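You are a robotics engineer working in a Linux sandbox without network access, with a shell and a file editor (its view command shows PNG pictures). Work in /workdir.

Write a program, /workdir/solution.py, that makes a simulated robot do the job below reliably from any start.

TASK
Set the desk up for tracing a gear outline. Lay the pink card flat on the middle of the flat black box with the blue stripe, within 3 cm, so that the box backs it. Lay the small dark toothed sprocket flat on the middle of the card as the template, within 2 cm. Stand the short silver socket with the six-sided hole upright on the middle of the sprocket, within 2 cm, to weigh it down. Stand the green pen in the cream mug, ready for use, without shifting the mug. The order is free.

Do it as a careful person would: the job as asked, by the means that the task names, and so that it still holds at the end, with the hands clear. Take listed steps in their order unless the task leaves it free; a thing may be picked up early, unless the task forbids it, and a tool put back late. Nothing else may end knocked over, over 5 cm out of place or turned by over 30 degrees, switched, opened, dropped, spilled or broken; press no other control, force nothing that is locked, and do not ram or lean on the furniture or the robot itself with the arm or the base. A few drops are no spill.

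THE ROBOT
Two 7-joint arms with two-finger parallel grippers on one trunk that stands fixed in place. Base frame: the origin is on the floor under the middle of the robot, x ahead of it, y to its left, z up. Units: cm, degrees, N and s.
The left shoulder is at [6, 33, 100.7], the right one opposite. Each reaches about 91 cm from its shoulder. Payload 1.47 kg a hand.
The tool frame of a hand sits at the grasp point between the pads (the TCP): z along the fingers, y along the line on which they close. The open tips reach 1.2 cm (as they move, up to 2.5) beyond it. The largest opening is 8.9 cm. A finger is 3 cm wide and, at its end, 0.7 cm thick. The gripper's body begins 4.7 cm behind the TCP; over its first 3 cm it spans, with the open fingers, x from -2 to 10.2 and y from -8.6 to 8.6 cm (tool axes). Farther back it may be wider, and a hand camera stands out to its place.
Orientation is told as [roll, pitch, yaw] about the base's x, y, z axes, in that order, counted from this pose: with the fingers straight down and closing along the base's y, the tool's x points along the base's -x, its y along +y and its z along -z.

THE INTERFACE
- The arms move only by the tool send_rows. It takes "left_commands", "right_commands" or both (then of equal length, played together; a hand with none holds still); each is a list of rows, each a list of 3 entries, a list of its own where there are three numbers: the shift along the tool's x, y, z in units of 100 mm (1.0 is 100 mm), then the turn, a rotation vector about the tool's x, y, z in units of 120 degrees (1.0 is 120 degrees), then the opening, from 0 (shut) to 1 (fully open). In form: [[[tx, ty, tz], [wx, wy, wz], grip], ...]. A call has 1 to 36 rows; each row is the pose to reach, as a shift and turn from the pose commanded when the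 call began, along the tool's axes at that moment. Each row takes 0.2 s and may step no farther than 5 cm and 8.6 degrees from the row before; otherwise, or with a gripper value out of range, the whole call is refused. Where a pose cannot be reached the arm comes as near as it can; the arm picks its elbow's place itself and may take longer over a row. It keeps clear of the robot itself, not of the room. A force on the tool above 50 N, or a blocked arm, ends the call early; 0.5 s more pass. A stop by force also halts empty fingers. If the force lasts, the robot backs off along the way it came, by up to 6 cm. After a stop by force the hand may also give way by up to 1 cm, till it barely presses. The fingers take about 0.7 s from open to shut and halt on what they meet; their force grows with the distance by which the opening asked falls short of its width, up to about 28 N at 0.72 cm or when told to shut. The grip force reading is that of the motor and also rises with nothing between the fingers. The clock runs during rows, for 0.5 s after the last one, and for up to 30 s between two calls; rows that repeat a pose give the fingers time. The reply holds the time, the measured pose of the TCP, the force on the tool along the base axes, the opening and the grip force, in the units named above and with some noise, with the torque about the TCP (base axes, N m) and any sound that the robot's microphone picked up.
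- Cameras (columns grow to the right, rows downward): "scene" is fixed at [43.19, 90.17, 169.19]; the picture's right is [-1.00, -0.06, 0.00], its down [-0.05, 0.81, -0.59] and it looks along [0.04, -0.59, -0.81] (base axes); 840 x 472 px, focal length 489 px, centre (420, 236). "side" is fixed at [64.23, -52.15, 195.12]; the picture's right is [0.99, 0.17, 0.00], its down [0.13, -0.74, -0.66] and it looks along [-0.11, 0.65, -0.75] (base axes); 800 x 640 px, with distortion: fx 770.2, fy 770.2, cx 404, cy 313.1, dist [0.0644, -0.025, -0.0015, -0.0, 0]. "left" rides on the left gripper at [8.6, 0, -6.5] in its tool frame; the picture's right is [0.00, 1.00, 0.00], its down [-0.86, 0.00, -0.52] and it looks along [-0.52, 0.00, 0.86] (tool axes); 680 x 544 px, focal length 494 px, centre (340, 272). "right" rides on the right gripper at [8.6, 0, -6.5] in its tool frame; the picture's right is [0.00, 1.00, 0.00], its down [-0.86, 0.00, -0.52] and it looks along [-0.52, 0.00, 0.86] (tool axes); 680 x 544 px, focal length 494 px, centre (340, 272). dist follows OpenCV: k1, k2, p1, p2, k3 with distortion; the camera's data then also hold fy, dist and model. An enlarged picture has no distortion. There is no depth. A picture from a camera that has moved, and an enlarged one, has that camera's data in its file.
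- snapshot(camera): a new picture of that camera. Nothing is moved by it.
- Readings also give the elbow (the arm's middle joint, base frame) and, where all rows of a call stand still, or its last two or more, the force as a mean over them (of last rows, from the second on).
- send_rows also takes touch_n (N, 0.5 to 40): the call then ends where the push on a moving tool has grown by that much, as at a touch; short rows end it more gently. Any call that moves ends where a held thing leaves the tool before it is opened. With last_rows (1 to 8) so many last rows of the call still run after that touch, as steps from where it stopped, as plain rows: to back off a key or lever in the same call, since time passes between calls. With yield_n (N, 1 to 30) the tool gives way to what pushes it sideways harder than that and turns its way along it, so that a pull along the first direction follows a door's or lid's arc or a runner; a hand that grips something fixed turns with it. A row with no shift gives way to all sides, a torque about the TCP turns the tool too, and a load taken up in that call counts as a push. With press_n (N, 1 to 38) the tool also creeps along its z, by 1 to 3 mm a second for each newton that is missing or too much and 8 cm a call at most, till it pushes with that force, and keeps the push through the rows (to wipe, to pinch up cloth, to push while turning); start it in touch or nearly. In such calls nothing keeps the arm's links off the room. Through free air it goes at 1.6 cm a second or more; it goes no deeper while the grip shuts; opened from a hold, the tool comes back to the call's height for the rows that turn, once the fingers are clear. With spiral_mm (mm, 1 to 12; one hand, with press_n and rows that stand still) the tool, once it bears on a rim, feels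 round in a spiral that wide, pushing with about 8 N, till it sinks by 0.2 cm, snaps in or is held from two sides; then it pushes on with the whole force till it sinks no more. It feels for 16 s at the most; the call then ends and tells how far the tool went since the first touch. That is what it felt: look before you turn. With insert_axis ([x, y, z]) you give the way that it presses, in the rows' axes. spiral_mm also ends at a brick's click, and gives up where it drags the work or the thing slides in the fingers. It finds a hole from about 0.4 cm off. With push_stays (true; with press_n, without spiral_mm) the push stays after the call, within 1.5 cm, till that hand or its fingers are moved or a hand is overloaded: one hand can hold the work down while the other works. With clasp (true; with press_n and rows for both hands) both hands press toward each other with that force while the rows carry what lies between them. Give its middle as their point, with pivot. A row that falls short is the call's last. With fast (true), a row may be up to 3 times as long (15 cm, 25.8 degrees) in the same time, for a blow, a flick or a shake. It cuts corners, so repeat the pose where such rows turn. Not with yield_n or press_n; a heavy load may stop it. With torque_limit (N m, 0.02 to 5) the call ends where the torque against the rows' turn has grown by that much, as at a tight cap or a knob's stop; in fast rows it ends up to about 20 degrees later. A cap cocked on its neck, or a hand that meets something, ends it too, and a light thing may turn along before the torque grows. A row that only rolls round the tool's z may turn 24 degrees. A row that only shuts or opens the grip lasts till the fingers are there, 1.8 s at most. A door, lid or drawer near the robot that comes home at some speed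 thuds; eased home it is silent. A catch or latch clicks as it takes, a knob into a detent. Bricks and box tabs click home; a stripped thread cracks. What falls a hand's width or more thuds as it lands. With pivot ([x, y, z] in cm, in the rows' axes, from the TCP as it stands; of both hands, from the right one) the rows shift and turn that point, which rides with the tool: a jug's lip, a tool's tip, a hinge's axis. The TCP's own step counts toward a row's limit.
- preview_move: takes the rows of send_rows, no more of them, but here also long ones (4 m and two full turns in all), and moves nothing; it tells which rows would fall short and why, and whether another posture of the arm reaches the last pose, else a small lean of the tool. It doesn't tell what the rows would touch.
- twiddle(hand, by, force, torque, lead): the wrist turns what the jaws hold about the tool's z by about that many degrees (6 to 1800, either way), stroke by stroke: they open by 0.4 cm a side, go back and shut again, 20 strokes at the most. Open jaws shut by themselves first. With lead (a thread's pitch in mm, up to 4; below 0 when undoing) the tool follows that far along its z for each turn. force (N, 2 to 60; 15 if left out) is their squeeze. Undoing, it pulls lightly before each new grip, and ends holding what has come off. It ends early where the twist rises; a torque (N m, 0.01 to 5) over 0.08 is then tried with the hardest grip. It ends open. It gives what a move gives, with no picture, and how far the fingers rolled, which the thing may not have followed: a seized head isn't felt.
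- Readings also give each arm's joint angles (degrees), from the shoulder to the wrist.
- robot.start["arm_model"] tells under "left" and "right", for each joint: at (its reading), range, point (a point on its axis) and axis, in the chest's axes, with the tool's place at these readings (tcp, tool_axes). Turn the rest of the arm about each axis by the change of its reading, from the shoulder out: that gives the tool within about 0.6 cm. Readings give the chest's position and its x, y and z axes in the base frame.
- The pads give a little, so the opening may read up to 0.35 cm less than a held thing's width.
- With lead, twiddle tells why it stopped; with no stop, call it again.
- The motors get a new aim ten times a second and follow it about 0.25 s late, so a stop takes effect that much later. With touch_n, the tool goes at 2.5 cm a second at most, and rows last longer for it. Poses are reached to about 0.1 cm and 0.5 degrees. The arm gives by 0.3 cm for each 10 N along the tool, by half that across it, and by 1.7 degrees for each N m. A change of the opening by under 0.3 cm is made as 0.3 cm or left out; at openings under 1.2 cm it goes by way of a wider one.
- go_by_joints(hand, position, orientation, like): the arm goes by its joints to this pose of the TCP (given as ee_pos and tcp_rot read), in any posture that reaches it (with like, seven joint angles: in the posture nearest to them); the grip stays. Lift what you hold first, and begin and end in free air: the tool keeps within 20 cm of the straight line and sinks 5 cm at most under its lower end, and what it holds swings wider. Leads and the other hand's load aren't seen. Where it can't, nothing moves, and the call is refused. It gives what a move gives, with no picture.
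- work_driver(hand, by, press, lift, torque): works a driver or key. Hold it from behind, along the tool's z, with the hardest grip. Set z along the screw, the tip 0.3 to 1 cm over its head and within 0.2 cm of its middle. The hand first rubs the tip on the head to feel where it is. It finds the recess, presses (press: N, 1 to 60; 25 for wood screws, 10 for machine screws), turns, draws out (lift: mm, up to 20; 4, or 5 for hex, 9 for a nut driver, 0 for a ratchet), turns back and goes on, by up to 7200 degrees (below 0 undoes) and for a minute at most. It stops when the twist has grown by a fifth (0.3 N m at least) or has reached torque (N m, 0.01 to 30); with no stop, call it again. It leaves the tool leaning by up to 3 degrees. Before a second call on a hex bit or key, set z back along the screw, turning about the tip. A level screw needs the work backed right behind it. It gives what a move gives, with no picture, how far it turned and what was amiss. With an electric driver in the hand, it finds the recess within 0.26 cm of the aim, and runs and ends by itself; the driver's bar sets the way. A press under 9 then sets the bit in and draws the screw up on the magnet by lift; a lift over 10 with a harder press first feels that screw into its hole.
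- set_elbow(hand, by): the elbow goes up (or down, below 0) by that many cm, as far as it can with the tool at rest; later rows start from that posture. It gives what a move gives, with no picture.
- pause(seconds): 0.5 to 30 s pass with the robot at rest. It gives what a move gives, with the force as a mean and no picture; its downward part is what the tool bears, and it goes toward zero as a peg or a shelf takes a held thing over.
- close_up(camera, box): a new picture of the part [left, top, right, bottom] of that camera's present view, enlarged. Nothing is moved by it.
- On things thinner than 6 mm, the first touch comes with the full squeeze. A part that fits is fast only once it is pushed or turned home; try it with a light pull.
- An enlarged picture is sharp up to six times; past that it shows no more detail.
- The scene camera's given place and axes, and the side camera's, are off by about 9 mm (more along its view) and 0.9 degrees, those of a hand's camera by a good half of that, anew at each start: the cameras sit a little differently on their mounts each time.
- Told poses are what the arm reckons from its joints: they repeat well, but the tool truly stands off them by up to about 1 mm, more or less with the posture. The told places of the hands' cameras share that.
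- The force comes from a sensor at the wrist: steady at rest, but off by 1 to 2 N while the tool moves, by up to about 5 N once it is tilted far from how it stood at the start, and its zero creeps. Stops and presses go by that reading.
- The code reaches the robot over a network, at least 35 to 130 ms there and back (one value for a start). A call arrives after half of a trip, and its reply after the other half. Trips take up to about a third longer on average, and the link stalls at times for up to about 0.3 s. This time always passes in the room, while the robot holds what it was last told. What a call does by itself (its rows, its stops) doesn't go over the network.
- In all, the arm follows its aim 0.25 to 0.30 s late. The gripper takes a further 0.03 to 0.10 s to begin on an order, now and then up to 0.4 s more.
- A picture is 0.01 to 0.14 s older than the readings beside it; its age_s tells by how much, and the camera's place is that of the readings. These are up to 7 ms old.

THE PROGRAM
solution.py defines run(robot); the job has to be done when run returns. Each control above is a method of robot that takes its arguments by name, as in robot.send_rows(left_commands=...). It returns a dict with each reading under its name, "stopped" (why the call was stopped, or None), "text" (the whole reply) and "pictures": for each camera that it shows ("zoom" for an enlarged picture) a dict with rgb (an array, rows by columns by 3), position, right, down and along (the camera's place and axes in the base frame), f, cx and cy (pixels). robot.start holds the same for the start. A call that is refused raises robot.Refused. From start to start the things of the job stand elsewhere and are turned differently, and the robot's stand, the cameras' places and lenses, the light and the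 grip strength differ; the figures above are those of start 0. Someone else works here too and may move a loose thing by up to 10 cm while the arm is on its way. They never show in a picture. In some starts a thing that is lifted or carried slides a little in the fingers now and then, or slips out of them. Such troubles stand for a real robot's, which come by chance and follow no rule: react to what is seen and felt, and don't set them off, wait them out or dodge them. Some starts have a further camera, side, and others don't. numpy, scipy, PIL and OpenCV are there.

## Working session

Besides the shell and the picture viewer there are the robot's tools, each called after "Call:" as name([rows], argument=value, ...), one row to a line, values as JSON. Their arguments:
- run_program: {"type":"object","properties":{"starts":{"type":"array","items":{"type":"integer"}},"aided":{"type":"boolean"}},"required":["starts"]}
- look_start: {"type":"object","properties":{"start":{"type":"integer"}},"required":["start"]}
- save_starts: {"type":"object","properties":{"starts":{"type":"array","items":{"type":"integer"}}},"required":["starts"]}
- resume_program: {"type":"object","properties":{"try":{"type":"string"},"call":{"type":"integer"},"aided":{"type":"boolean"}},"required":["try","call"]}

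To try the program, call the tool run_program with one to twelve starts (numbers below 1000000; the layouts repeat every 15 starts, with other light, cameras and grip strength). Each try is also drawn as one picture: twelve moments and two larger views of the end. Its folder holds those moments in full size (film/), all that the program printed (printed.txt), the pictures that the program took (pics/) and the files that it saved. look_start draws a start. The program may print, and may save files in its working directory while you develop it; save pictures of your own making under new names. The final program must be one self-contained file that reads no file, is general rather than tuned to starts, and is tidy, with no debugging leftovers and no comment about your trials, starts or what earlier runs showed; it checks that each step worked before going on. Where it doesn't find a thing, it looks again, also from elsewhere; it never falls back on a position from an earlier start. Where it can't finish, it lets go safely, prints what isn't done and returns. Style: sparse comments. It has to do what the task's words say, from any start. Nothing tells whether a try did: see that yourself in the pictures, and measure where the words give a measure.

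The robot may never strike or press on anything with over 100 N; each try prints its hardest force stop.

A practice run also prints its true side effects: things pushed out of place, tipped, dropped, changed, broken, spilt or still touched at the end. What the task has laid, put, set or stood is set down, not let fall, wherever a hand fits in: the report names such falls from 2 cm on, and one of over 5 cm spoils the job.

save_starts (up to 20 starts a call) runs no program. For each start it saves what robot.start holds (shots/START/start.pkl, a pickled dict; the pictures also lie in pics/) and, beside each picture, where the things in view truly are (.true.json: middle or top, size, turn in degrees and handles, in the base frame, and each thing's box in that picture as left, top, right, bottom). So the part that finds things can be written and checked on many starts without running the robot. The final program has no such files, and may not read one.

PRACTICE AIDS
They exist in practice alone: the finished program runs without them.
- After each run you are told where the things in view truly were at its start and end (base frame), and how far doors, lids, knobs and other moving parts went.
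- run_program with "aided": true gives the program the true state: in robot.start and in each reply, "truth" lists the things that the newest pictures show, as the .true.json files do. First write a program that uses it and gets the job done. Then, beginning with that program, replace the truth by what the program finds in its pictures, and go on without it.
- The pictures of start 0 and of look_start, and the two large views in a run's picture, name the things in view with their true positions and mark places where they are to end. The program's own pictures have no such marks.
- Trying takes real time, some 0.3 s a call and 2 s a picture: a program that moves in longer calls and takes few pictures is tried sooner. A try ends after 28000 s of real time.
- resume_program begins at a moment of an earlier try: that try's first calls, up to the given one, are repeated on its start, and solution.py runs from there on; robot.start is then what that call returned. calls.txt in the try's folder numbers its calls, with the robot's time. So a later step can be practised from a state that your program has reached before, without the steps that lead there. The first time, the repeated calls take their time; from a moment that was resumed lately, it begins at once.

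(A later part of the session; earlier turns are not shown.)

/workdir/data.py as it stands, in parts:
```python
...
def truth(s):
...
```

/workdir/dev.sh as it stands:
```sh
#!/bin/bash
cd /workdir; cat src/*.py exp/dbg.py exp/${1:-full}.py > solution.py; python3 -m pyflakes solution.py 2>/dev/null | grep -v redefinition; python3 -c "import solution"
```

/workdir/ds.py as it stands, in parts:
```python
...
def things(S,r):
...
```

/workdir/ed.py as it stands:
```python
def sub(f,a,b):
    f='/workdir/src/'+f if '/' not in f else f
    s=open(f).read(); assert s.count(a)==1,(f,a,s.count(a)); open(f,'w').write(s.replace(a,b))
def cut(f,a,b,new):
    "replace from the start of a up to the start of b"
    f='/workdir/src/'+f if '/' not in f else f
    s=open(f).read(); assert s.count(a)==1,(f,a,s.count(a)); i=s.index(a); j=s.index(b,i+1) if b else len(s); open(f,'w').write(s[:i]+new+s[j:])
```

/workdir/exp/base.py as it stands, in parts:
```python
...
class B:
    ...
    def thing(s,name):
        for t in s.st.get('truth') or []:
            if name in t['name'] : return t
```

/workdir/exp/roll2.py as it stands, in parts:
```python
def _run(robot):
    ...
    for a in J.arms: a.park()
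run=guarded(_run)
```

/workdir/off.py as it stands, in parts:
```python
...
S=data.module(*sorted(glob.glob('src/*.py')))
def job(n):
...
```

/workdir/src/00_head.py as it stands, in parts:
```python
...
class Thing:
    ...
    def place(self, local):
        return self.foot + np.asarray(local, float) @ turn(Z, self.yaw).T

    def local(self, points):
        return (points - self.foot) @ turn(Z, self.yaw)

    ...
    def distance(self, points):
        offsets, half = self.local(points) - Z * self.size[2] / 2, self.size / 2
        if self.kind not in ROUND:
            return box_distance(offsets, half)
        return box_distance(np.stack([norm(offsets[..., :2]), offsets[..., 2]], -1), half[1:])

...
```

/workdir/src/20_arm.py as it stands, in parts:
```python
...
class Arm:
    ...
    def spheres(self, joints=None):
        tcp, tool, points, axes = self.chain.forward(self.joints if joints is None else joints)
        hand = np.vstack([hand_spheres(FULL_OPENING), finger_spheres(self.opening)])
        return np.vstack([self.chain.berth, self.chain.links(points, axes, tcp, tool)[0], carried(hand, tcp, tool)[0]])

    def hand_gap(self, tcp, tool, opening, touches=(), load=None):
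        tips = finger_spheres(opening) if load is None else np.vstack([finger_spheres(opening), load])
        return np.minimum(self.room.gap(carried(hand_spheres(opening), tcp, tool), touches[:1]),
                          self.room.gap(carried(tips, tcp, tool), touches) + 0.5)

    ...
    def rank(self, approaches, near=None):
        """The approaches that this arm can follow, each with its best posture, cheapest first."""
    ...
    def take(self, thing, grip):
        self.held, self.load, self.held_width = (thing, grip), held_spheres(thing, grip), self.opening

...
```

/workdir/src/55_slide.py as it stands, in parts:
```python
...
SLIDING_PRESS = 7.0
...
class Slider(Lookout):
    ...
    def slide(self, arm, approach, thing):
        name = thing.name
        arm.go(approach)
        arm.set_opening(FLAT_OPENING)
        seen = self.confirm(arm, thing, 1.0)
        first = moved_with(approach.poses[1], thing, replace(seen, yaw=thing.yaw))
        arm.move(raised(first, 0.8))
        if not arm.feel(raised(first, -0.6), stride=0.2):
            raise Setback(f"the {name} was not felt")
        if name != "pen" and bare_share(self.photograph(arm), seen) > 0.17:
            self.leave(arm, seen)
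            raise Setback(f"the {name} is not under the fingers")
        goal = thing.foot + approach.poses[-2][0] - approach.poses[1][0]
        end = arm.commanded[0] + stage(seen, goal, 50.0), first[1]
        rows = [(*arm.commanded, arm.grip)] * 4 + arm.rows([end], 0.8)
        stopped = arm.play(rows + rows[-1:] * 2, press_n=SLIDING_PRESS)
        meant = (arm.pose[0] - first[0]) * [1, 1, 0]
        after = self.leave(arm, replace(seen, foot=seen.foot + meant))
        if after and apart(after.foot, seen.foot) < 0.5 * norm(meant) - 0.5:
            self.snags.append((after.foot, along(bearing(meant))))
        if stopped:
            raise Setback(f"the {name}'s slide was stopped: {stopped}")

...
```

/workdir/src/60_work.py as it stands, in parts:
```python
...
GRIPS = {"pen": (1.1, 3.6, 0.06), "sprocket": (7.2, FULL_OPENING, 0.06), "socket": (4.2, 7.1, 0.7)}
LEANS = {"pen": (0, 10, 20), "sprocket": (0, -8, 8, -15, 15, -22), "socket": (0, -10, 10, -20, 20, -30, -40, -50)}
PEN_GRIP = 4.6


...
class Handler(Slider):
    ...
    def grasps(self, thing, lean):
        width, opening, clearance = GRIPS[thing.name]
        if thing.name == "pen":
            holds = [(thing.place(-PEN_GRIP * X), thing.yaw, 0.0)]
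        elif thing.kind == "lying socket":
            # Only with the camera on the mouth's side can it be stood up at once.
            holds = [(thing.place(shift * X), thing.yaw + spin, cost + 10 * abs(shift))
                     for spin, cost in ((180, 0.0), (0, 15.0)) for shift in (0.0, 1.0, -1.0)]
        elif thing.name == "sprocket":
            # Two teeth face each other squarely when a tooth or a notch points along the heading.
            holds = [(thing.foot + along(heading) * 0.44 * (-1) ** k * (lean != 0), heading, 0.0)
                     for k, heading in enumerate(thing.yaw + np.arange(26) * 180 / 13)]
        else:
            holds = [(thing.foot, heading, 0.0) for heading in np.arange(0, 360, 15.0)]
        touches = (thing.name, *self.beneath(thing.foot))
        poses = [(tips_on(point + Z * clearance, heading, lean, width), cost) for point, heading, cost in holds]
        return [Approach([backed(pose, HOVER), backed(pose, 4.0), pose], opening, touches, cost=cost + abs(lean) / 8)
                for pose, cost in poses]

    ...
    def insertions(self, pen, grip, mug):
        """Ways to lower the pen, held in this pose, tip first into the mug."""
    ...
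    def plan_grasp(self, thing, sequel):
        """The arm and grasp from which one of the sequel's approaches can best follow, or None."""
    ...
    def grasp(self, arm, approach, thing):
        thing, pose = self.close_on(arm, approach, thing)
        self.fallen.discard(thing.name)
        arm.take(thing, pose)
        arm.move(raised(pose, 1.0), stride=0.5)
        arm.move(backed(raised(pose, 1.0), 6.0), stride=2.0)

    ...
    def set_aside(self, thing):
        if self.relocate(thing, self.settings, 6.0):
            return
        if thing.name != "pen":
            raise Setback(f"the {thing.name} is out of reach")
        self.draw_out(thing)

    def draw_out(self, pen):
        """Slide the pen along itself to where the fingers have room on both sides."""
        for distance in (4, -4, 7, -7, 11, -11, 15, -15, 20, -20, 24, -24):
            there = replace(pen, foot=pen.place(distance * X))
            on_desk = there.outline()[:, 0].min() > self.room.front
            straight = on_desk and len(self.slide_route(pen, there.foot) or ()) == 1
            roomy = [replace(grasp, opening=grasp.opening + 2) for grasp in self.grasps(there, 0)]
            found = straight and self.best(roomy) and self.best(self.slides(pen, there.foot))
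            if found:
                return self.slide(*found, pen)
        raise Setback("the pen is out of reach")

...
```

```bash
cd /workdir; f=runs/039_start231/log.txt; n=$(grep -n ">> draw_out" $f | head -1 | cut -d: -f1); sed -n "$n,+75p" $f | grep -v "plan_grasp\|>> sight" | sed -E 's/(card|sprocket|mug|socket) \[[^|]*\|//g' | cut -c1-260
```

```text
>> draw_out Thing(kind='pen', foot=array([44.7 ,  7.47, 81.95]), yaw=93.5, score=0.9986037015914917, in_view=1.0)
>> slide Thing(kind='pen', foot=array([44.7 ,  7.47, 81.95]), yaw=93.5, score=0.9986037015914917, in_view=1.0)
25 t55.3 go_by left 0 {} [44.72, 7.61, 95.46] [-0.1, 0.0, -176.6] F [-0.3, 0.0, 0.1] op 3.61 0.1 q [0, 0, 33, 120, 0, 61, 36]  
26 preview ok
27 snapshot left  box [64.0, 7.1, 84.0] y-100.0 t0 |   pen [45.1, 7.4, 82.5] y94.0 t0 | mug [51.8, 43.3, 86.7] y-149.0 t0
<< sight 0.2s Thing(kind='pen', foot=array([44.89,  7.45, 81.95]), yaw=92.5, score=0.9656527638435364, in_view=1.0)
28 t57.8 send_ left 4 {} [44.88, 7.47, 86.22] [-0.1, 0.0, -176.7] F [-0.1, 0.0, 0.1] op 3.61 0.1 q [2, 8, 32, 127, -6, 46, 41]  
29 t59.6 send_ left 7 {'touch_n': 2.5} [44.91, 7.44, 85.4] [-0.1, 0.0, -176.7] F [0.0, 0.3, 0.8] op 3.61 0.0 q [2, 10, 32, 127, -7, 45, 42] STOP stopped in row 6 (left hand): the force on the tool changed by as much as was asked; the commanded pose now lies on
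30 t61.6 send_ left 11 {'press_n': 7.0} [45.11, 6.04, 85.45] [-0.2, 0.1, -176.4] F [-0.1, 0.1, 0.1] op 3.61 0.2 q [4, 11, 32, 125, -9, 46, 45] STOP stopped in row 8 (left hand): the force on the tool passed its limit at 50 N (the readings are from after the st
31 t62.6 send_ left 2 {} [45.09, 6.04, 86.46] [-0.1, 0.2, -176.3] F [-0.5, 0.0, 0.3] op 3.61 0.1 q [3, 10, 32, 124, -8, 47, 44]  
32 t63.8 send_ left 3 {} [45.09, 6.0, 95.41] [-0.1, 0.2, -176.3] F [-0.1, -0.1, 0.5] op 3.61 0.1 q [2, 2, 33, 117, -2, 61, 40]  
33 snapshot left  box [64.0, 7.1, 84.0] y-100.0 t0 |   pen [45.2, 6.6, 82.5] y94.0 t18 | mug [51.8, 43.3, 86.7] y-149.0 t0
<< sight 0.1s Thing(kind='pen', foot=array([45.2 ,  6.67, 81.95]), yaw=91.0, score=0.969422459602356, in_view=1.0)
34 pause {'seconds': 0.6}
35 snapshot left  box [64.0, 7.1, 84.0] y-100.0 t0 |   pen [45.2, 6.6, 82.5] y94.0 t18 | mug [51.8, 43.3, 86.7] y-149.0 t0
<< sight 0.1s Thing(kind='pen', foot=array([45.2 ,  6.8 , 81.95]), yaw=90.5, score=0.966241717338562, in_view=1.0)
!! slide the pen's slide was stopped: stopped in row 8 (left hand): the force on the tool passed its limit at 50 N (the readings are from after the stop); the commanded pose is now the measured one
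!! draw_out the pen's slide was stopped: stopped in row 8 (left hand): the force on the tool passed its limit at 50 N (the readings are from after the stop); the commanded pose is now the measured one
!! set_aside the pen's slide was stopped: stopped in row 8 (left hand): the force on the tool passed its limit at 50 N (the readings are from after the stop); the commanded pose is now the measured one
!! stand_pen the pen's slide was stopped: stopped in row 8 (left hand): the force on the tool passed its limit at 50 N (the readings are from after the stop); the commanded pose is now the measured one
!! advance the pen's slide was stopped: stopped in row 8 (left hand): the force on the tool passed its limit at 50 N (the readings are from after the stop); the commanded pose is now the measured one
>> recover
<< recover 0.0s 
>> advance pen
>> stand_pen
>> set_aside Thing(kind='pen', foot=array([45.2 ,  6.8 , 81.95]), yaw=90.5, score=0.966241717338562, in_view=1.0)
>> relocate Thing(kind='pen', foot=array([45.2 ,  6.8 , 81.95]), yaw=90.5, score=0.966241717338562, in_view=1.0)
<< relocate 0.1s 
>> draw_out Thing(kind='pen', foot=array([45.2 ,  6.8 , 81.95]), yaw=90.5, score=0.966241717338562, in_view=1.0)
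>> slide Thing(kind='pen', foot=array([45.2 ,  6.8 , 81.95]), yaw=90.5, score=0.966241717338562, in_view=1.0)
36 t66.5 go_by left 0 {} [45.24, 6.79, 95.44] [-0.1, 0.1, -179.6] F [0.0, 0.0, 0.1] op 3.61 0.0 q [2, 1, 32, 118, -1, 61, 35]  
37 preview ok
38 snapshot left  box [64.0, 7.1, 84.0] y-100.0 t0 |   pen [45.2, 6.6, 82.5] y94.0 t18 | mug [51.8, 43.3, 86.7] y-149.0 t0
<< sight 0.2s Thing(kind='pen', foot=array([45.24,  6.8 , 81.95]), yaw=90.0, score=0.9606642723083496, in_view=1.0)
39 t68.2 send_ left 4 {} [45.25, 6.74, 86.25] [-0.2, 0.2, -179.6] F [-0.2, 0.0, 0.1] op 3.61 0.0 q [3, 10, 31, 125, -7, 47, 40]  
40 t70.0 send_ left 7 {'touch_n': 2.5} [45.26, 6.73, 85.4] [-0.2, 0.1, -179.6] F [-0.3, 0.1, -0.1] op 3.61 0.1 q [4, 11, 31, 126, -8, 45, 40] STOP stopped in row 7 (left hand): the force on the tool changed by as much as was asked; the commanded pose now lies 
41 t72.8 send_ left 11 {'press_n': 7.0} [45.24, 2.8, 85.4] [-0.3, 0.1, -179.6] F [-1.2, 3.1, 7.7] op 3.63 1.3 q [8, 15, 31, 120, -11, 47, 46]  
42 t73.8 send_ left 2 {} [45.25, 2.79, 86.12] [-0.1, 0.0, -179.6] F [-0.1, -0.2, 0.1] op 3.61 0.0 q [8, 14, 31, 120, -10, 48, 45]  
43 t75.2 send_ left 4 {} [45.24, 2.83, 95.39] [0.5, 0.1, -179.1] F [0.0, 0.4, -0.3] op 3.61 0.0 q [6, 6, 32, 113, -3, 62, 41]  
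44 snapshot left  box [64.0, 7.1, 84.0] y-100.0 t0 |   pen [45.4, 4.6, 82.4] y94.0 t36 | mug [51.8, 43.3, 86.7] y-149.0 t0
```

```bash
cd /workdir && for r in 230 227; do echo == $r; f=runs/039_start$r/log.txt; n=$(grep -n ">> stand_pen" $f | head -1 | cut -d: -f1); sed -n "$n,+52p" $f | grep -v "plan_grasp\|>> sight" | sed -E 's/(card|sprocket|mug|socket|box) \[[^|]*\|//g; s/ q \[.*\]  ?//' | cut -c1-200; done; echo == 229; f=runs/039_start229/log.txt;  n=$(grep -n "!! advance the socket slipped" $f | head -1 | cut -d: -f1); sed -n "$((n-14)),+28p" $f | grep -v "plan_grasp\|>> sight" | sed -E 's/(card|pen|mug|box) \[[^|]*\|//g; s/ q \[.*\]  ?//' | cut -c1-200; grep -h "<< glide" runs/039_*/log.txt | cut -d' ' -f4 | sort | uniq -c; grep -h -A5 "<< glide.*True" runs/039_*/log.txt | grep "<< sight" | cut -c1-170
```

```text
== 230
>> stand_pen
>> grasp Thing(kind='pen', foot=array([ 46.96, -13.16,  81.93]), yaw=227.5, score=0.9982905387878418, in_view=1.0)
26 t56.9 go_by left 0 {} [50.05, -9.81, 94.5] [-0.3, 0.1, -132.6] F [0.2, 0.1, 0.4] op 3.6 0.1
27 preview ok
28 t57.8 send_ left 1 {} [50.06, -9.78, 94.51] [-0.2, 0.1, -132.6] F [0.2, 0.2, 0.4] op 3.6 0.0
29 snapshot left     pen [46.9, -13.1, 82.5] y-132.0 t0 |  torch [44.7, -50.0, 84.2] y-90.0 t0 | radio [82.2, -40.0, 91.6] y-90.0 t0
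<< sight 0.2s Thing(kind='pen', foot=array([ 46.99, -13.14,  81.93]), yaw=228.0, score=1.0, in_view=1.0)
30 t59.4 send_ left 3 {} [50.08, -9.71, 88.45] [-0.1, 0.1, -132.1] F [0.1, 0.2, 0.6] op 3.6 0.0
31 snapshot left     pen [46.9, -13.1, 82.5] y-132.0 t0 |  torch [44.7, -50.0, 84.2] y-90.0 t0 | radio [82.2, -40.0, 91.6] y-90.0 t0
<< sight 0.2s Thing(kind='pen', foot=array([ 47.01, -13.12,  81.93]), yaw=227.5, score=0.9992554187774658, in_view=1.0)
32 t60.7 send_ left 2 {} [50.19, -9.74, 85.78] [0.0, 0.1, -132.6] F [0.2, 0.0, 0.7] op 3.6 0.1
33 t63.2 send_ left 10 {'touch_n': 2.5} [50.17, -9.78, 84.41] [-0.1, 0.0, -132.7] F [0.1, 0.2, 0.9] op 3.6 0.1STOP stopped in row 9 (left hand): the force on the tool changed by as much as was asked; 
34 t64.0 send_ left 1 {} [50.13, -9.64, 84.53] [0.0, 0.0, -132.2] F [0.1, 0.3, 0.3] op 3.6 0.0
35 t65.2 send_ left 1 {} [50.12, -9.65, 84.52] [0.0, 0.0, -132.2] F [0.3, 0.1, 0.3] op 0.0 20.1
36 t66.2 send_ left 2 {} [50.13, -9.65, 84.52] [0.0, 0.0, -132.2] F [0.2, 0.2, 0.3] op 0.0 20.0
37 t67.4 send_ left 1 {} [50.12, -9.65, 84.52] [0.0, 0.0, -132.2] F [0.3, 0.3, 0.2] op 3.6 0.1
!! grasp the fingers did not close on the pen
!! stand_pen the fingers did not close on the pen
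!! advance the fingers did not close on the pen
>> recover
38 preview ok
39 t69.1 send_ left 5 {} [50.1, -9.62, 91.61] [0.0, 0.0, -132.2] F [0.3, 0.0, 0.5] op 3.6 0.1
<< recover 0.0s 
>> advance pen
40 t70.3 go_by left 0 {} [60.0, 15.43, 100.98] [-0.5, 17.8, -113.8] F [0.3, 1.0, -0.1] op 3.6 0.0
41 t71.3 go_by left 0 {} [56.28, 41.6, 111.54] [0.0, 30.9, -89.6] F [0.4, 0.4, 0.4] op 3.6 0.1
42 t72.5 send_ left 1 {} [56.3, 41.35, 111.4] [0.0, 31.0, -90.0] F [0.3, 0.1, 0.2] op 8.88 0.0
43 snapshot left     pen [44.5, -20.6, 82.5] y-132.0 t0 | mug [54.9, 45.9, 86.7] y167.0 t0
<< sight 0.1s Thing(kind='mug', foot=array([56.45, 45.59, 81.93]), yaw=165.0, score=0.9936975240707397, in_view=1.0)
green 0.0
>> stand_pen
>> search pen
44 t75.3 go_by left 0 {} [43.11, -12.99, 107.86] [-0.2, 31.0, -179.9] F [0.6, 0.2, 0.3] op 8.88 0.0[ 43.  -13.1 107.9]
45 snapshot left     pen [44.5, -20.6, 82.5] y-132.0 t0 | mug [54.9, 45.9, 86.7] y167.0 t0
<< sight 0.1s Thing(kind='pen', foot=array([ 44.53, -20.7 ,  81.93]), yaw=228.0, score=0.9998988509178162, in_view=1.0)
<< search 0.5s Thing(kind='pen', foot=array([ 44.53, -20.7 ,  81.93]), yaw=228.0, score=0.9998988509178162, in_view=1.0)
>> grasp Thing(kind='pen', foot=array([ 44.53, -20.7 ,  81.93]), yaw=228.0, score=0.9998988509178162, in_view=1.0)
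46 t78.0 go_by left 0 {} [47.53, -17.25, 94.59] [0.0, -0.1, -132.1] F [0.1, 0.1, 0.2] op 8.88 0.0
47 preview ok
48 t79.3 send_ left 1 {} [47.6, -17.29, 94.51] [0.0, -0.1, -132.2] F [0.4, 0.2, 0.1] op 3.64 0.2
49 t80.1 send_ left 1 {} [47.6, -17.29, 94.53] [0.0, -0.1, -132.2] F [0.3, 0.2, 0.1] op 3.64 0.1
50 snapshot left     pen [44.5, -20.6, 82.5] y-132.0 t0 |  torch [44.7, -50.0, 84.2] y-90.0 t0 | radio [82.2, -40.0, 91.6] y-90.0 t0
<< sight 0.2s Thing(kind='pen', foot=array([ 44.54, -20.6 ,  81.93]), yaw=228.0, score=0.9991471767425537, in_view=1.0)
51 t81.5 send_ left 3 {} [47.62, -17.17, 88.59] [0.0, -0.1, -132.2] F [0.2, 0.0, 0.4] op 3.64 0.1
== 227
>> stand_pen
>> grasp Thing(kind='pen', foot=array([47.85, -0.2 , 81.97]), yaw=279.5, score=0.9993768930435181, in_view=1.0)
26 t56.6 go_by left 0 {} [47.13, 4.29, 94.58] [-0.1, 0.1, -80.5] F [-0.1, 0.3, -0.1] op 3.55 0.1[47.1  4.3 94.6]
27 preview ok
28 t57.4 send_ left 1 {} [47.14, 4.31, 94.59] [-0.1, 0.1, -80.6] F [-0.1, 0.4, -0.1] op 3.55 0.1
29 snapshot left     pen [47.7, -0.2, 82.5] y-81.0 t0 | mug [50.0, 28.5, 86.7] y58.0 t0
<< sight 0.1s Thing(kind='pen', foot=array([48.02, -0.3 , 81.97]), yaw=280.5, score=0.9814350008964539, in_view=1.0)
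30 t58.7 send_ left 3 {} [47.17, 4.22, 88.64] [-0.1, 0.1, -79.6] F [-0.1, 0.3, 0.1] op 3.55 0.2
31 snapshot left     pen [47.7, -2.6, 82.5] y-81.0 t0 | mug [50.0, 28.5, 86.7] y58.0 t0
<< sight 0.2s Thing(kind='pen', foot=array([47.99, -2.2 , 81.97]), yaw=280.0, score=0.9947214126586914, in_view=1.0)
32 pause {'seconds': 0.6}
33 snapshot left     pen [47.7, -7.3, 82.5] y-82.0 t0 | mug [50.0, 28.5, 86.7] y58.0 t0
<< sight 0.2s Thing(kind='pen', foot=array([47.35, -3.38, 81.97]), yaw=100.5, score=0.8327577908833822, in_view=0.75)
34 pause {'seconds': 0.6}
35 snapshot left     pen [47.7, -7.3, 82.5] y-82.0 t0 | mug [50.0, 28.5, 86.7] y58.0 t0
<< sight 0.1s Thing(kind='pen', foot=array([47.35, -3.38, 81.97]), yaw=100.5, score=0.8317697842915853, in_view=0.75)
!! grasp the pen is no longer where it was
!! stand_pen the pen is no longer where it was
!! advance the pen is no longer where it was
>> recover
<< recover 0.0s 
>> advance pen
>> stand_pen
>> grasp Thing(kind='pen', foot=array([47.35, -3.38, 81.97]), yaw=100.5, score=0.8317697842915853, in_view=0.75)
36 t64.6 go_by left 0 {} [47.85, -2.35, 91.51] [-0.6, 0.0, -170.6] F [0.2, 0.2, -0.2] op 3.55 0.1
37 t67.0 go_by left 0 {} [48.17, -7.88, 94.62] [-0.2, -0.1, 100.4] F [0.0, 0.2, 0.0] op 3.55 0.1
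38 preview ok
39 t67.8 send_ left 1 {} [48.16, -7.87, 94.62] [-0.2, -0.1, 100.5] F [0.1, 0.2, -0.1] op 3.55 0.0
40 snapshot left     pen [47.7, -7.3, 82.5] y-82.0 t0 | mug [50.0, 28.5, 86.7] y58.0 t0
<< sight 0.1s Thing(kind='pen', foot=array([48.01, -7.28, 81.97]), yaw=278.0, score=1.0, in_view=1.0)
41 pause {'seconds': 0.6}
42 snapshot left     pen [47.7, -7.3, 82.5] y-82.0 t0 | mug [50.0, 28.5, 86.7] y58.0 t0
<< sight 0.1s Thing(kind='pen', foot=array([47.99, -7.24, 81.97]), yaw=278.5, score=1.0, in_view=1.0)
!! grasp the pen is no longer where it was
!! stand_pen the pen is no longer where it was
!! advance the pen is no longer where it was
>> recover
<< recover 0.0s 
>> advance pen
>> stand_pen
>> grasp Thing(kind='pen', foot=array([47.99, -7.24, 81.97]), yaw=278.5, score=1.0, in_view=1.0)
== 229
<< sight 0.1s Thing(kind='socket', foot=array([67.06, 23.21, 81.94]), yaw=12.499999999999998, score=0.9755029678344727, in_view=1.0)
185 t311.3 send_ left 3 {} [66.76, 22.96, 89.18] [0.0, 9.9, -135.0] F [0.8, 0.2, 0.1] op 7.09 0.1
186 snapshot left   sprocket [63.8, -8.7, 86.5] y-32.0 t0 | socket [66.7, 23.3, 83.8] y70.0 t0 |  mug [36.7, 42.4, 86.7] y-134.0 t0
<< sight 0.1s Thing(kind='socket', foot=array([66.76, 23.09, 81.94]), yaw=7.499999999999998, score=0.9803215265274048, in_view=1.0)
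187 t312.2 send_ left 1 {} [66.52, 22.82, 88.85] [0.1, 10.0, -135.0] F [0.6, 0.1, 0.2] op 7.09 0.0
188 t314.4 send_ left 8 {'touch_n': 4.0} [66.92, 23.37, 85.35] [0.0, 10.0, -135.0] F [0.4, 0.3, 0.2] op 7.09 0.0
189 t315.6 send_ left 1 {} [66.94, 23.28, 85.31] [0.1, 10.0, -135.0] F [0.7, 0.3, 0.2] op 4.12 28.0
190 t316.6 send_ left 2 {} [66.94, 23.28, 85.31] [0.1, 10.0, -135.0] F [0.7, 0.4, 0.3] op 4.12 28.1
191 t317.6 send_ left 2 {} [66.96, 23.33, 86.32] [0.0, 9.9, -135.0] F [0.3, -0.1, -1.6] op 4.12 28.1
192 t318.9 send_ left 3 {} [66.23, 22.57, 92.25] [0.1, 10.0, -135.0] F [0.5, 0.4, 0.2] op 0.0 17.4STOP stopped in row 3 (left hand): the held thing left the tool; the commanded pose is now the measure
!! grasp the socket slipped
!! stand_socket the socket slipped
!! advance the socket slipped
>> recover
>> note_slip
193 t319.8 send_ left 1 {} [66.24, 22.58, 92.24] [0.0, 10.0, -135.0] F [0.5, 0.4, 0.0] op 0.0 17.3
194 t320.8 send_ left 2 {} [66.23, 22.58, 92.24] [0.0, 9.9, -135.0] F [0.5, 0.4, 0.1] op 0.0 17.3
195 t322.1 send_ left 2 {} [66.23, 22.58, 92.24] [0.0, 10.0, -135.0] F [0.5, 0.7, 0.1] op 1.48 0.0
<< note_slip 0.0s 
<< recover 0.0s 
>> advance socket
>> search socket
196 t324.3 go_by left 0 {} [62.59, 20.34, 107.86] [0.2, 31.0, -150.1] F [0.9, 0.6, 0.2] op 1.48 0.0[ 62.5  20.3 107.9]
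197 t326.5 send_ left 1 {} [62.5, 20.33, 108.05] [0.3, 31.1, -150.1] F [0.9, 0.4, 0.4] op 8.87 0.1
198 snapshot left   sprocket [63.8, -8.7, 86.5] y-32.0 t0 | socket [66.8, 22.6, 83.8] y67.0 t0 |  mug [36.7, 42.4, 86.7] y-134.0 t0
<< sight 0.4s Thing(kind='socket', foot=array([66.96, 22.5 , 81.94]), yaw=9.999999999999998, score=1.0, in_view=1.0)
      2 False
     12 True
<< sight 0.1s Thing(kind='sprocket', foot=array([71.92,  4.56, 86.14]), yaw=4.615384615384615, score=0.9638490676879883, in_view=1.0)
<< sight 0.1s Thing(kind='sprocket', foot=array([76.37,  8.16, 86.17]), yaw=3.461538461538461, score=0.9829625487327576, in_view=1.0)
<< sight 0.1s Thing(kind='sprocket', foot=array([70.66, -2.69, 86.2 ]), yaw=-0.576923076923077, score=0.9728609448985049, in_view=0.9743589743589743)
<< sight 0.1s Thing(kind='sprocket', foot=array([66.69, 37.57, 86.22]), yaw=-12.692307692307693, score=0.9275194406509399, in_view=1.0)
<< sight 0.1s Thing(kind='sprocket', foot=array([ 55.42, -16.59,  86.21]), yaw=3.4615384615384603, score=0.9596803621812302, in_view=0.846153846153846)
<< sight 0.1s Thing(kind='sprocket', foot=array([75.78,  1.37, 86.17]), yaw=2.8846153846153837, score=0.8899081945419312, in_view=1.0)
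<< sight 0.1s Thing(kind='sprocket', foot=array([60.81, -3.51, 86.18]), yaw=5.769230769230768, score=0.9741808176040649, in_view=1.0)
<< sight 0.1s Thing(kind='sprocket', foot=array([63.82, -8.8 , 86.14]), yaw=-7.5, score=0.8147488832473755, in_view=1.0)
<< sight 0.1s Thing(kind='sprocket', foot=array([49.12,  4.2 , 86.13]), yaw=-13.26923076923077, score=1.0000000953674317, in_view=0.7692307692307692)
<< sight 0.1s Thing(kind='sprocket', foot=array([64.24,  7.25, 86.15]), yaw=8.653846153846152, score=0.8004981279373169, in_view=1.0)
<< sight 0.1s Thing(kind='sprocket', foot=array([76.95, 18.84, 86.36]), yaw=-12.115384615384617, score=0.9786638021469116, in_view=1.0)
<< sight 0.1s Thing(kind='sprocket', foot=array([74.43, -9.46, 86.14]), yaw=-6.923076923076923, score=0.97236168384552, in_view=1.0)
```

```bash
cd /workdir && grep -l ">> draw_out" runs/0[23]*/log.txt; grep -h "force stops [1-9]" -r runs/*/printed.txt | head; grep -l "passed its limit" runs/0[23]*/log.txt; cat > t33.py <<'EOF'
from off import *
for n in range(15):
    J,R=job(n); pen,mug=J.things['pen'],J.things['mug']; out=[]
    for op in (3.6,2.8,2.2):
        S.GRIPS['pen']=(1.1,op,0.06)
        plan=J.plan_grasp(pen,lambda grip:J.insertions(pen,grip,mug))
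        g=J.grasps(pen,0)[0]; tcp,tool=(np.array(p) for p in zip(*g.poses))
        out.append((plan and (plan[0].side,round(plan[1].cost,1)),J.arms[0].hand_gap(tcp,tool,op,g.touches).min().round(1)))
    print(n,out)
EOF
OMP_NUM_THREADS=1 python3 t33.py
```

```text
runs/022_start6/log.txt
runs/030_start6/log.txt
runs/031_start6/log.txt
runs/032_start111/log.txt
runs/038_start216/log.txt
runs/039_start231/log.txt
runs/039_start231/log.txt
0 [(('left', 3.0), np.float64(2.7)), (('left', 3.0), np.float64(2.7)), (('left', 3.1), np.float64(2.7))]
1 [(('right', 7.3), np.float64(2.7)), (('right', 7.3), np.float64(2.7)), (('right', 7.4), np.float64(2.7))]
2 [(('right', 3.0), np.float64(2.7)), (('right', 3.1), np.float64(2.7)), (('right', 3.1), np.float64(2.7))]
3 [(('left', 3.0), np.float64(2.7)), (('left', 3.0), np.float64(2.7)), (('left', 3.1), np.float64(2.7))]
4 [(('left', 2.9), np.float64(2.7)), (('left', 3.0), np.float64(2.7)), (('left', 3.0), np.float64(2.7))]
5 [(('left', 3.3), np.float64(2.7)), (('left', 3.4), np.float64(2.7)), (('left', 3.4), np.float64(2.7))]
6 [(None, np.float64(-1.2)), (None, np.float64(-0.8)), (None, np.float64(-0.5))]
7 [(('right', 2.7), np.float64(2.7)), (('right', 2.7), np.float64(2.7)), (('right', 2.8), np.float64(2.7))]
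8 [(('left', 3.1), np.float64(2.7)), (('left', 3.1), np.float64(2.7)), (('left', 3.2), np.float64(2.7))]
9 [(('left', 3.0), np.float64(2.7)), (('left', 3.1), np.float64(2.7)), (('left', 3.1), np.float64(2.7))]
10 [(('left', 2.8), np.float64(2.7)), (('left', 2.9), np.float64(2.7)), (('left', 2.9), np.float64(2.7))]
11 [(('right', 3.1), np.float64(2.7)), (('right', 3.1), np.float64(2.7)), (('right', 3.1), np.float64(2.7))]
12 [(('right', 3.1), np.float64(2.7)), (('right', 3.2), np.float64(2.7)), (('right', 3.2), np.float64(2.7))]
13 [(('left', 2.9), np.float64(2.7)), (('left', 2.9), np.float64(2.7)), (('left', 3.0), np.float64(2.7))]
14 [(('right', 2.9), np.float64(2.7)), (('right', 3.0), np.float64(2.7)), (('right', 3.0), np.float64(2.7))]
```

```bash
cd /workdir && for f in runs/030_start6 runs/031_start6 runs/032_start111 runs/038_start216 runs/039_start231; do echo == $f; awk '/>> draw_out/{p=1} />> grasp/{if(p)exit} p' $f/log.txt | grep "press_n\|touch_n\|snapshot" | sed -E 's/(card|sprocket|mug|socket|box) \[[^|]*\|?//g; s/ q \[.*\]  ?//; s/STOP.*asked.*//' | cut -c1-150; done; cat > t34.py <<'EOF'
from off import *
J,R=job(6); pen=J.things['pen']; print(pen,J.things['box']); print(J.things['box'].distance(pen.spheres()[:,:3]))
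EOF
python3 t34.py; ls runs/039_start231/pics | head -30
```

```text
== runs/030_start6
29 snapshot left     pen [45.1, 7.4, 82.5] y94.0 t0 | 
31 t53.4 send_ left 7 {'touch_n': 2.5} [45.05, 7.49, 85.4] [-0.1, -0.2, -176.2] F [0.0, -0.2, 0.5] op 3.6 0.0
32 snapshot left     pen [46.3, 13.3, 82.5] y94.0 t0 | 
34 snapshot left     pen [46.3, 13.3, 82.5] y94.0 t0 | 
39 snapshot left     pen [46.3, 13.3, 82.5] y94.0 t0 | 
41 t63.1 send_ left 7 {'touch_n': 2.5} [46.22, 13.52, 85.39] [0.0, -0.1, -176.1] F [-0.2, 0.1, 0.6] op 3.6 0.1
42 snapshot left     pen [46.3, 13.3, 82.5] y94.0 t1 | 
44 snapshot left     pen [46.3, 13.3, 82.5] y94.0 t2 | 
49 snapshot left     pen [46.3, 13.3, 82.5] y94.0 t0 | 
51 snapshot left     pen [46.3, 13.3, 82.5] y94.0 t0 | 
54 snapshot left     pen [46.3, 13.3, 82.5] y94.0 t0 | 
56 t79.6 send_ left 7 {'touch_n': 2.5} [31.14, 8.22, 84.64] [-0.1, 0.0, -176.0] F [-0.1, -0.5, 0.8] op 3.6 0.7
57 snapshot left     pen [46.3, 13.3, 82.5] y94.0 t0 | 
58 t82.6 send_ left 11 {'press_n': 7.0} [27.76, 8.12, 84.62] [0.1, 0.4, -175.9] F [2.9, 1.1, 9.0] op 3.64 0.2
61 snapshot left     pen [46.3, 13.3, 82.5] y94.0 t0 | 
72 t106.3 send_ right 15 {'touch_n': 3.0} [21.99, 8.49, 82.17] [-89.7, 0.0, 79.9] F [0.1, -0.2, -1.1] op 3.56 0.1
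84 snapshot right     pen [46.3, 13.3, 82.5] y94.0 t0 | 
86 t126.4 send_ right 7 {'touch_n': 1.5} [63.19, 3.73, 91.83] [-58.0, -0.1, 156.0] F [-0.2, -0.4, -0.3] op 0.23 20.4
87 t129.0 send_ right 11 {'touch_n': 1.5} [63.22, 3.72, 90.76] [-58.1, 0.0, 155.9] F [-0.3, -0.2, 0.1] op 0.23 19.8
91 snapshot right     pen [46.3, 13.3, 82.5] y94.0 t0 | 
93 snapshot right     pen [46.3, 13.3, 82.5] y94.0 t0 | 
98 snapshot right     pen [46.3, 13.3, 82.5] y94.0 t0 |  torch [43.0, -54.9, 84.2] y-90.0 t0 | radio [72.2, -50.0, 91.6] y-90.0 t0 | stamp [70.0, -70.
100 snapshot right     pen [46.3, 13.3, 82.5] y94.0 t0 |  torch [43.0, -54.9, 84.2] y-90.0 t0 | radio [72.2, -50.0, 91.6] y-90.0 t0 | stamp [70.0, -70
102 t164.9 send_ right 9 {'touch_n': 2.5} [44.47, -37.94, 83.21] [0.1, 0.0, -62.3] F [-0.2, 0.4, 0.6] op 8.88 0.2
108 t174.9 send_ right 7 {'touch_n': 2.5} [28.01, -49.91, 83.88] [-0.1, 0.2, -62.3] F [-0.5, 0.3, -0.3] op 7.16 23.5
112 snapshot right     pen [46.3, 13.3, 82.5] y94.0 t0 |  torch [43.0, -54.9, 84.2] y-90.0 t0 | radio [72.2, -50.0, 91.6] y-90.0 t0
116 snapshot right     pen [46.3, 13.3, 82.5] y94.0 t0 |  torch [43.0, -54.9, 84.2] y-90.0 t0 | radio [72.2, -50.0, 91.6] y-90.0 t0
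118 t192.5 send_ right 7 {'touch_n': 2.5} [28.88, -49.93, 85.01] [0.0, 0.1, -51.9] F [-0.6, 0.2, 0.0] op 3.6 0.0
119 snapshot right     pen [46.3, 13.3, 82.5] y94.0 t0 |  torch [43.0, -54.9, 84.2] y-90.0 t0 | radio [72.2, -50.0, 91.6] y-90.0 t0
120 t195.1 send_ right 9 {'press_n': 7.0} [27.0, -49.94, 85.02] [0.2, -0.2, -52.1] F [1.5, -0.6, 5.6] op 3.6 0.2
123 snapshot right     pen [46.3, 13.3, 82.5] y94.0 t0 |  torch [43.0, -54.9, 84.2] y-90.0 t0
129 t209.1 send_ right 15 {'touch_n': 3.0} [21.82, -50.78, 82.29] [-90.1, 0.0, 109.9] F [-0.7, -0.3, -0.8] op 3.6 0.2
140 snapshot right     pen [46.3, 13.3, 82.5] y94.0 t0 | 
142 t227.1 send_ right 7 {'touch_n': 1.5} [62.74, 3.94, 92.29] [-51.5, -6.2, 163.1] F [-0.9, -0.3, -1.2] op 0.6 23.5
143 t229.4 send_ right 11 {'touch_n': 1.5} [62.75, 3.94, 91.24] [-51.6, -6.2, 163.1] F [-0.5, 0.1, -0.7] op 0.6 24.1
147 snapshot right     pen [46.3, 13.3, 82.5] y94.0 t0 | 
149 snapshot right     pen [46.3, 13.3, 82.5] y94.0 t0 | 
== runs/031_start6
29 snapshot left     pen [45.1, 7.4, 82.5] y94.0 t0 | 
31 t54.3 send_ left 7 {'touch_n': 2.5} [45.03, 7.6, 85.39] [0.1, -0.1, -176.4] F [-0.2, -0.3, 0.1] op 3.6 0.0
32 t57.3 send_ left 12 {'press_n': 7.0} [45.21, 3.64, 85.39] [-0.2, 0.5, -176.5] F [0.2, 3.7, 7.2] op 3.64 1.6
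35 snapshot left     pen [45.6, 5.1, 82.4] y94.0 t54 | 
37 snapshot left     pen [45.6, 5.1, 82.4] y94.0 t54 | 
== runs/032_start111
30 snapshot left     pen [45.1, 7.4, 82.5] y94.0 t0 | 
32 t62.5 send_ left 7 {'touch_n': 2.5} [45.11, 7.42, 85.5] [0.0, 0.1, -176.4] F [-0.1, 0.2, 0.4] op 3.6 0.0
33 t65.6 send_ left 12 {'press_n': 7.0} [45.32, 3.49, 85.45] [-0.2, 0.1, -176.4] F [0.4, 3.6, 5.6] op 3.64 0.6
36 snapshot left     pen [45.2, 5.2, 82.5] y94.0 t0 | 
38 snapshot left     pen [45.2, 5.2, 82.5] y94.0 t0 | 
== runs/038_start216
27 snapshot left     pen [45.1, 7.4, 82.5] y94.0 t0 | 
29 t60.4 send_ left 7 {'touch_n': 2.5} [44.99, 7.52, 85.42] [-0.1, -0.1, -176.3] F [-0.4, 0.0, 0.6] op 3.61 0.1
30 t63.2 send_ left 11 {'press_n': 7.0} [45.38, 3.63, 85.42] [-0.1, 0.2, -175.6] F [0.3, 3.2, 6.2] op 3.63 1.5
33 snapshot left     pen [45.4, 5.4, 82.5] y95.0 t18 | 
35 snapshot left     pen [45.4, 5.4, 82.5] y95.0 t18 | 
== runs/039_start231
27 snapshot left     pen [45.1, 7.4, 82.5] y94.0 t0 | 
29 t59.6 send_ left 7 {'touch_n': 2.5} [44.91, 7.44, 85.4] [-0.1, 0.0, -176.7] F [0.0, 0.3, 0.8] op 3.61 0.0
30 t61.6 send_ left 11 {'press_n': 7.0} [45.11, 6.04, 85.45] [-0.2, 0.1, -176.4] F [-0.1, 0.1, 0.1] op 3.61 0.2STOP stopped in row 8 (left hand): the 
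33 snapshot left     pen [45.2, 6.6, 82.5] y94.0 t18 | 
35 snapshot left     pen [45.2, 6.6, 82.5] y94.0 t18 | 
38 snapshot left     pen [45.2, 6.6, 82.5] y94.0 t18 | 
40 t70.0 send_ left 7 {'touch_n': 2.5} [45.26, 6.73, 85.4] [-0.2, 0.1, -179.6] F [-0.3, 0.1, -0.1] op 3.61 0.1
41 t72.8 send_ left 11 {'press_n': 7.0} [45.24, 2.8, 85.4] [-0.3, 0.1, -179.6] F [-1.2, 3.1, 7.7] op 3.63 1.3
44 snapshot left     pen [45.4, 4.6, 82.4] y94.0 t36 | 
46 snapshot left     pen [45.4, 4.6, 82.4] y94.0 t36 | 
Thing(kind='pen', foot=array([44.8,  7.5, 81.9]), yaw=93.5, score=0.9980264902114868, in_view=1.0) Thing(kind='box', foot=array([63.9,  7.2, 81.9]), yaw=350.0, score=0.9757868051528931, in_view=1.0)
[3.3 2.8 3.3 3.8 4.3 4.8 5.3]
000_left.json
000_left.png
000_right.json
000_right.png
000_scene.json
000_scene.png
000_side.json
000_side.png
005_right.json
005_right.png
007_right.json
007_right.png
009_right.json
009_right.png
012_right.json
012_right.png
015_left.json
015_left.png
018_left.json
018_left.png
020_left.json
020_left.png
022_left.json
022_left.png
033_left.json
033_left.png
040_left.json
040_left.png
042_left.json
042_left.png
```

```bash
cd /workdir && python3 - <<'EOF'
from ed import *
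sub('src/60_work.py','''            holds = [(thing.place(-PEN_GRIP * X), thing.yaw, 0.0)]
''','''            # Only when it is held near its end does it reach the mug's floor.
            holds = [(thing.place(shift * X), thing.yaw, cost) for shift, cost in ((-4.6, 0.0), (-1.0, 15.0), (2.5, 15.0))]
''')
sub('src/60_work.py','''PEN_GRIP = 4.6
''','')
sub('src/60_work.py','''            holds = [(thing.place(shift * X), thing.yaw, cost) for shift, cost in ((-4.6, 0.0), (-1.0, 15.0), (2.5, 15.0))]
''','''            holds = [(thing.place(shift * X), thing.yaw, cost) for shift, cost in ((-4.6, 0), (-1.0, 15), (2.5, 15))]
''')
sub('src/60_work.py','''            roomy = [replace(grasp, opening=grasp.opening + 2) for grasp in self.grasps(there, 0)]
''','''            roomy = [replace(grasp, opening=grasp.opening + 2) for grasp in self.grasps(there, 0)]
''')
sub('src/55_slide.py','press_n=SLIDING_PRESS)','press_n=SLIDING_PRESS, touch_n=25.0)')
EOF
grep -n PEN_GRIP src/*.py; cat > t33.py <<'EOF'
from off import *
for n in range(15):
    J,R=job(n); pen,mug=J.things['pen'],J.things['mug']; out=[]
    plan=J.plan_grasp(pen,lambda grip:J.insertions(pen,grip,mug))
    print(n,plan and (plan[0].side,round(plan[1].cost,1)),[[len(a.rank(J.insertions(pen,g.poses[-1],mug))) for a in J.arms] for g in J.grasps(pen,0)])
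    if not plan:
        J.grasp=lambda arm,g,t:(print('grasp',arm.side,g.cost,pen.local(g.poses[-1][0])),arm.take(t,g.poses[-1])); J.reach=lambda a,w:print(w[0].poses[2][0]); J.set_down=lambda *a:None
        J.set_aside(pen)
EOF
OMP_NUM_THREADS=1 python3 t33.py
```

```text
0 ('left', 3.0) [[14, 0], [0, 0], [0, 0]]
1 ('right', 7.3) [[30, 9], [0, 0], [0, 0]]
2 ('right', 3.0) [[26, 9], [0, 0], [0, 0]]
3 ('left', 3.0) [[11, 6], [0, 0], [0, 0]]
4 ('left', 2.9) [[31, 5], [0, 0], [0, 0]]
5 ('left', 3.3) [[20, 0], [0, 0], [0, 0]]
6 None [[9, 2], [0, 0], [0, 0]]
grasp left 24.87824078898443 [2.5 0.  2.6]
[45.6 -7.  84.5]
7 ('right', 2.7) [[26, 9], [0, 0], [0, 0]]
8 ('left', 3.1) [[16, 0], [0, 0], [0, 0]]
9 ('left', 3.0) [[15, 8], [0, 0], [0, 0]]
10 ('left', 2.8) [[29, 4], [0, 0], [0, 0]]
11 ('right', 3.1) [[24, 6], [0, 0], [0, 0]]
12 ('right', 3.1) [[17, 5], [0, 0], [0, 0]]
13 ('left', 2.9) [[20, 3], [0, 0], [0, 0]]
14 ('right', 2.9) [[26, 7], [0, 0], [0, 0]]
```

```bash
cd /workdir && (cat exp/roll2.py | sed 's/^run=guarded(_run)//'; cat <<'EOF'
@guarded
def run(robot):
    c=robot.truth['drive belt box']['centre']
    return _full(robot) if abs(c[0]-64)<.5 and abs(c[1]-7.1)<.5 else _run(robot)
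EOF
) > exp/mix.py; ./dev.sh mix; python3 unused.py
```

```text
undefined set()
```

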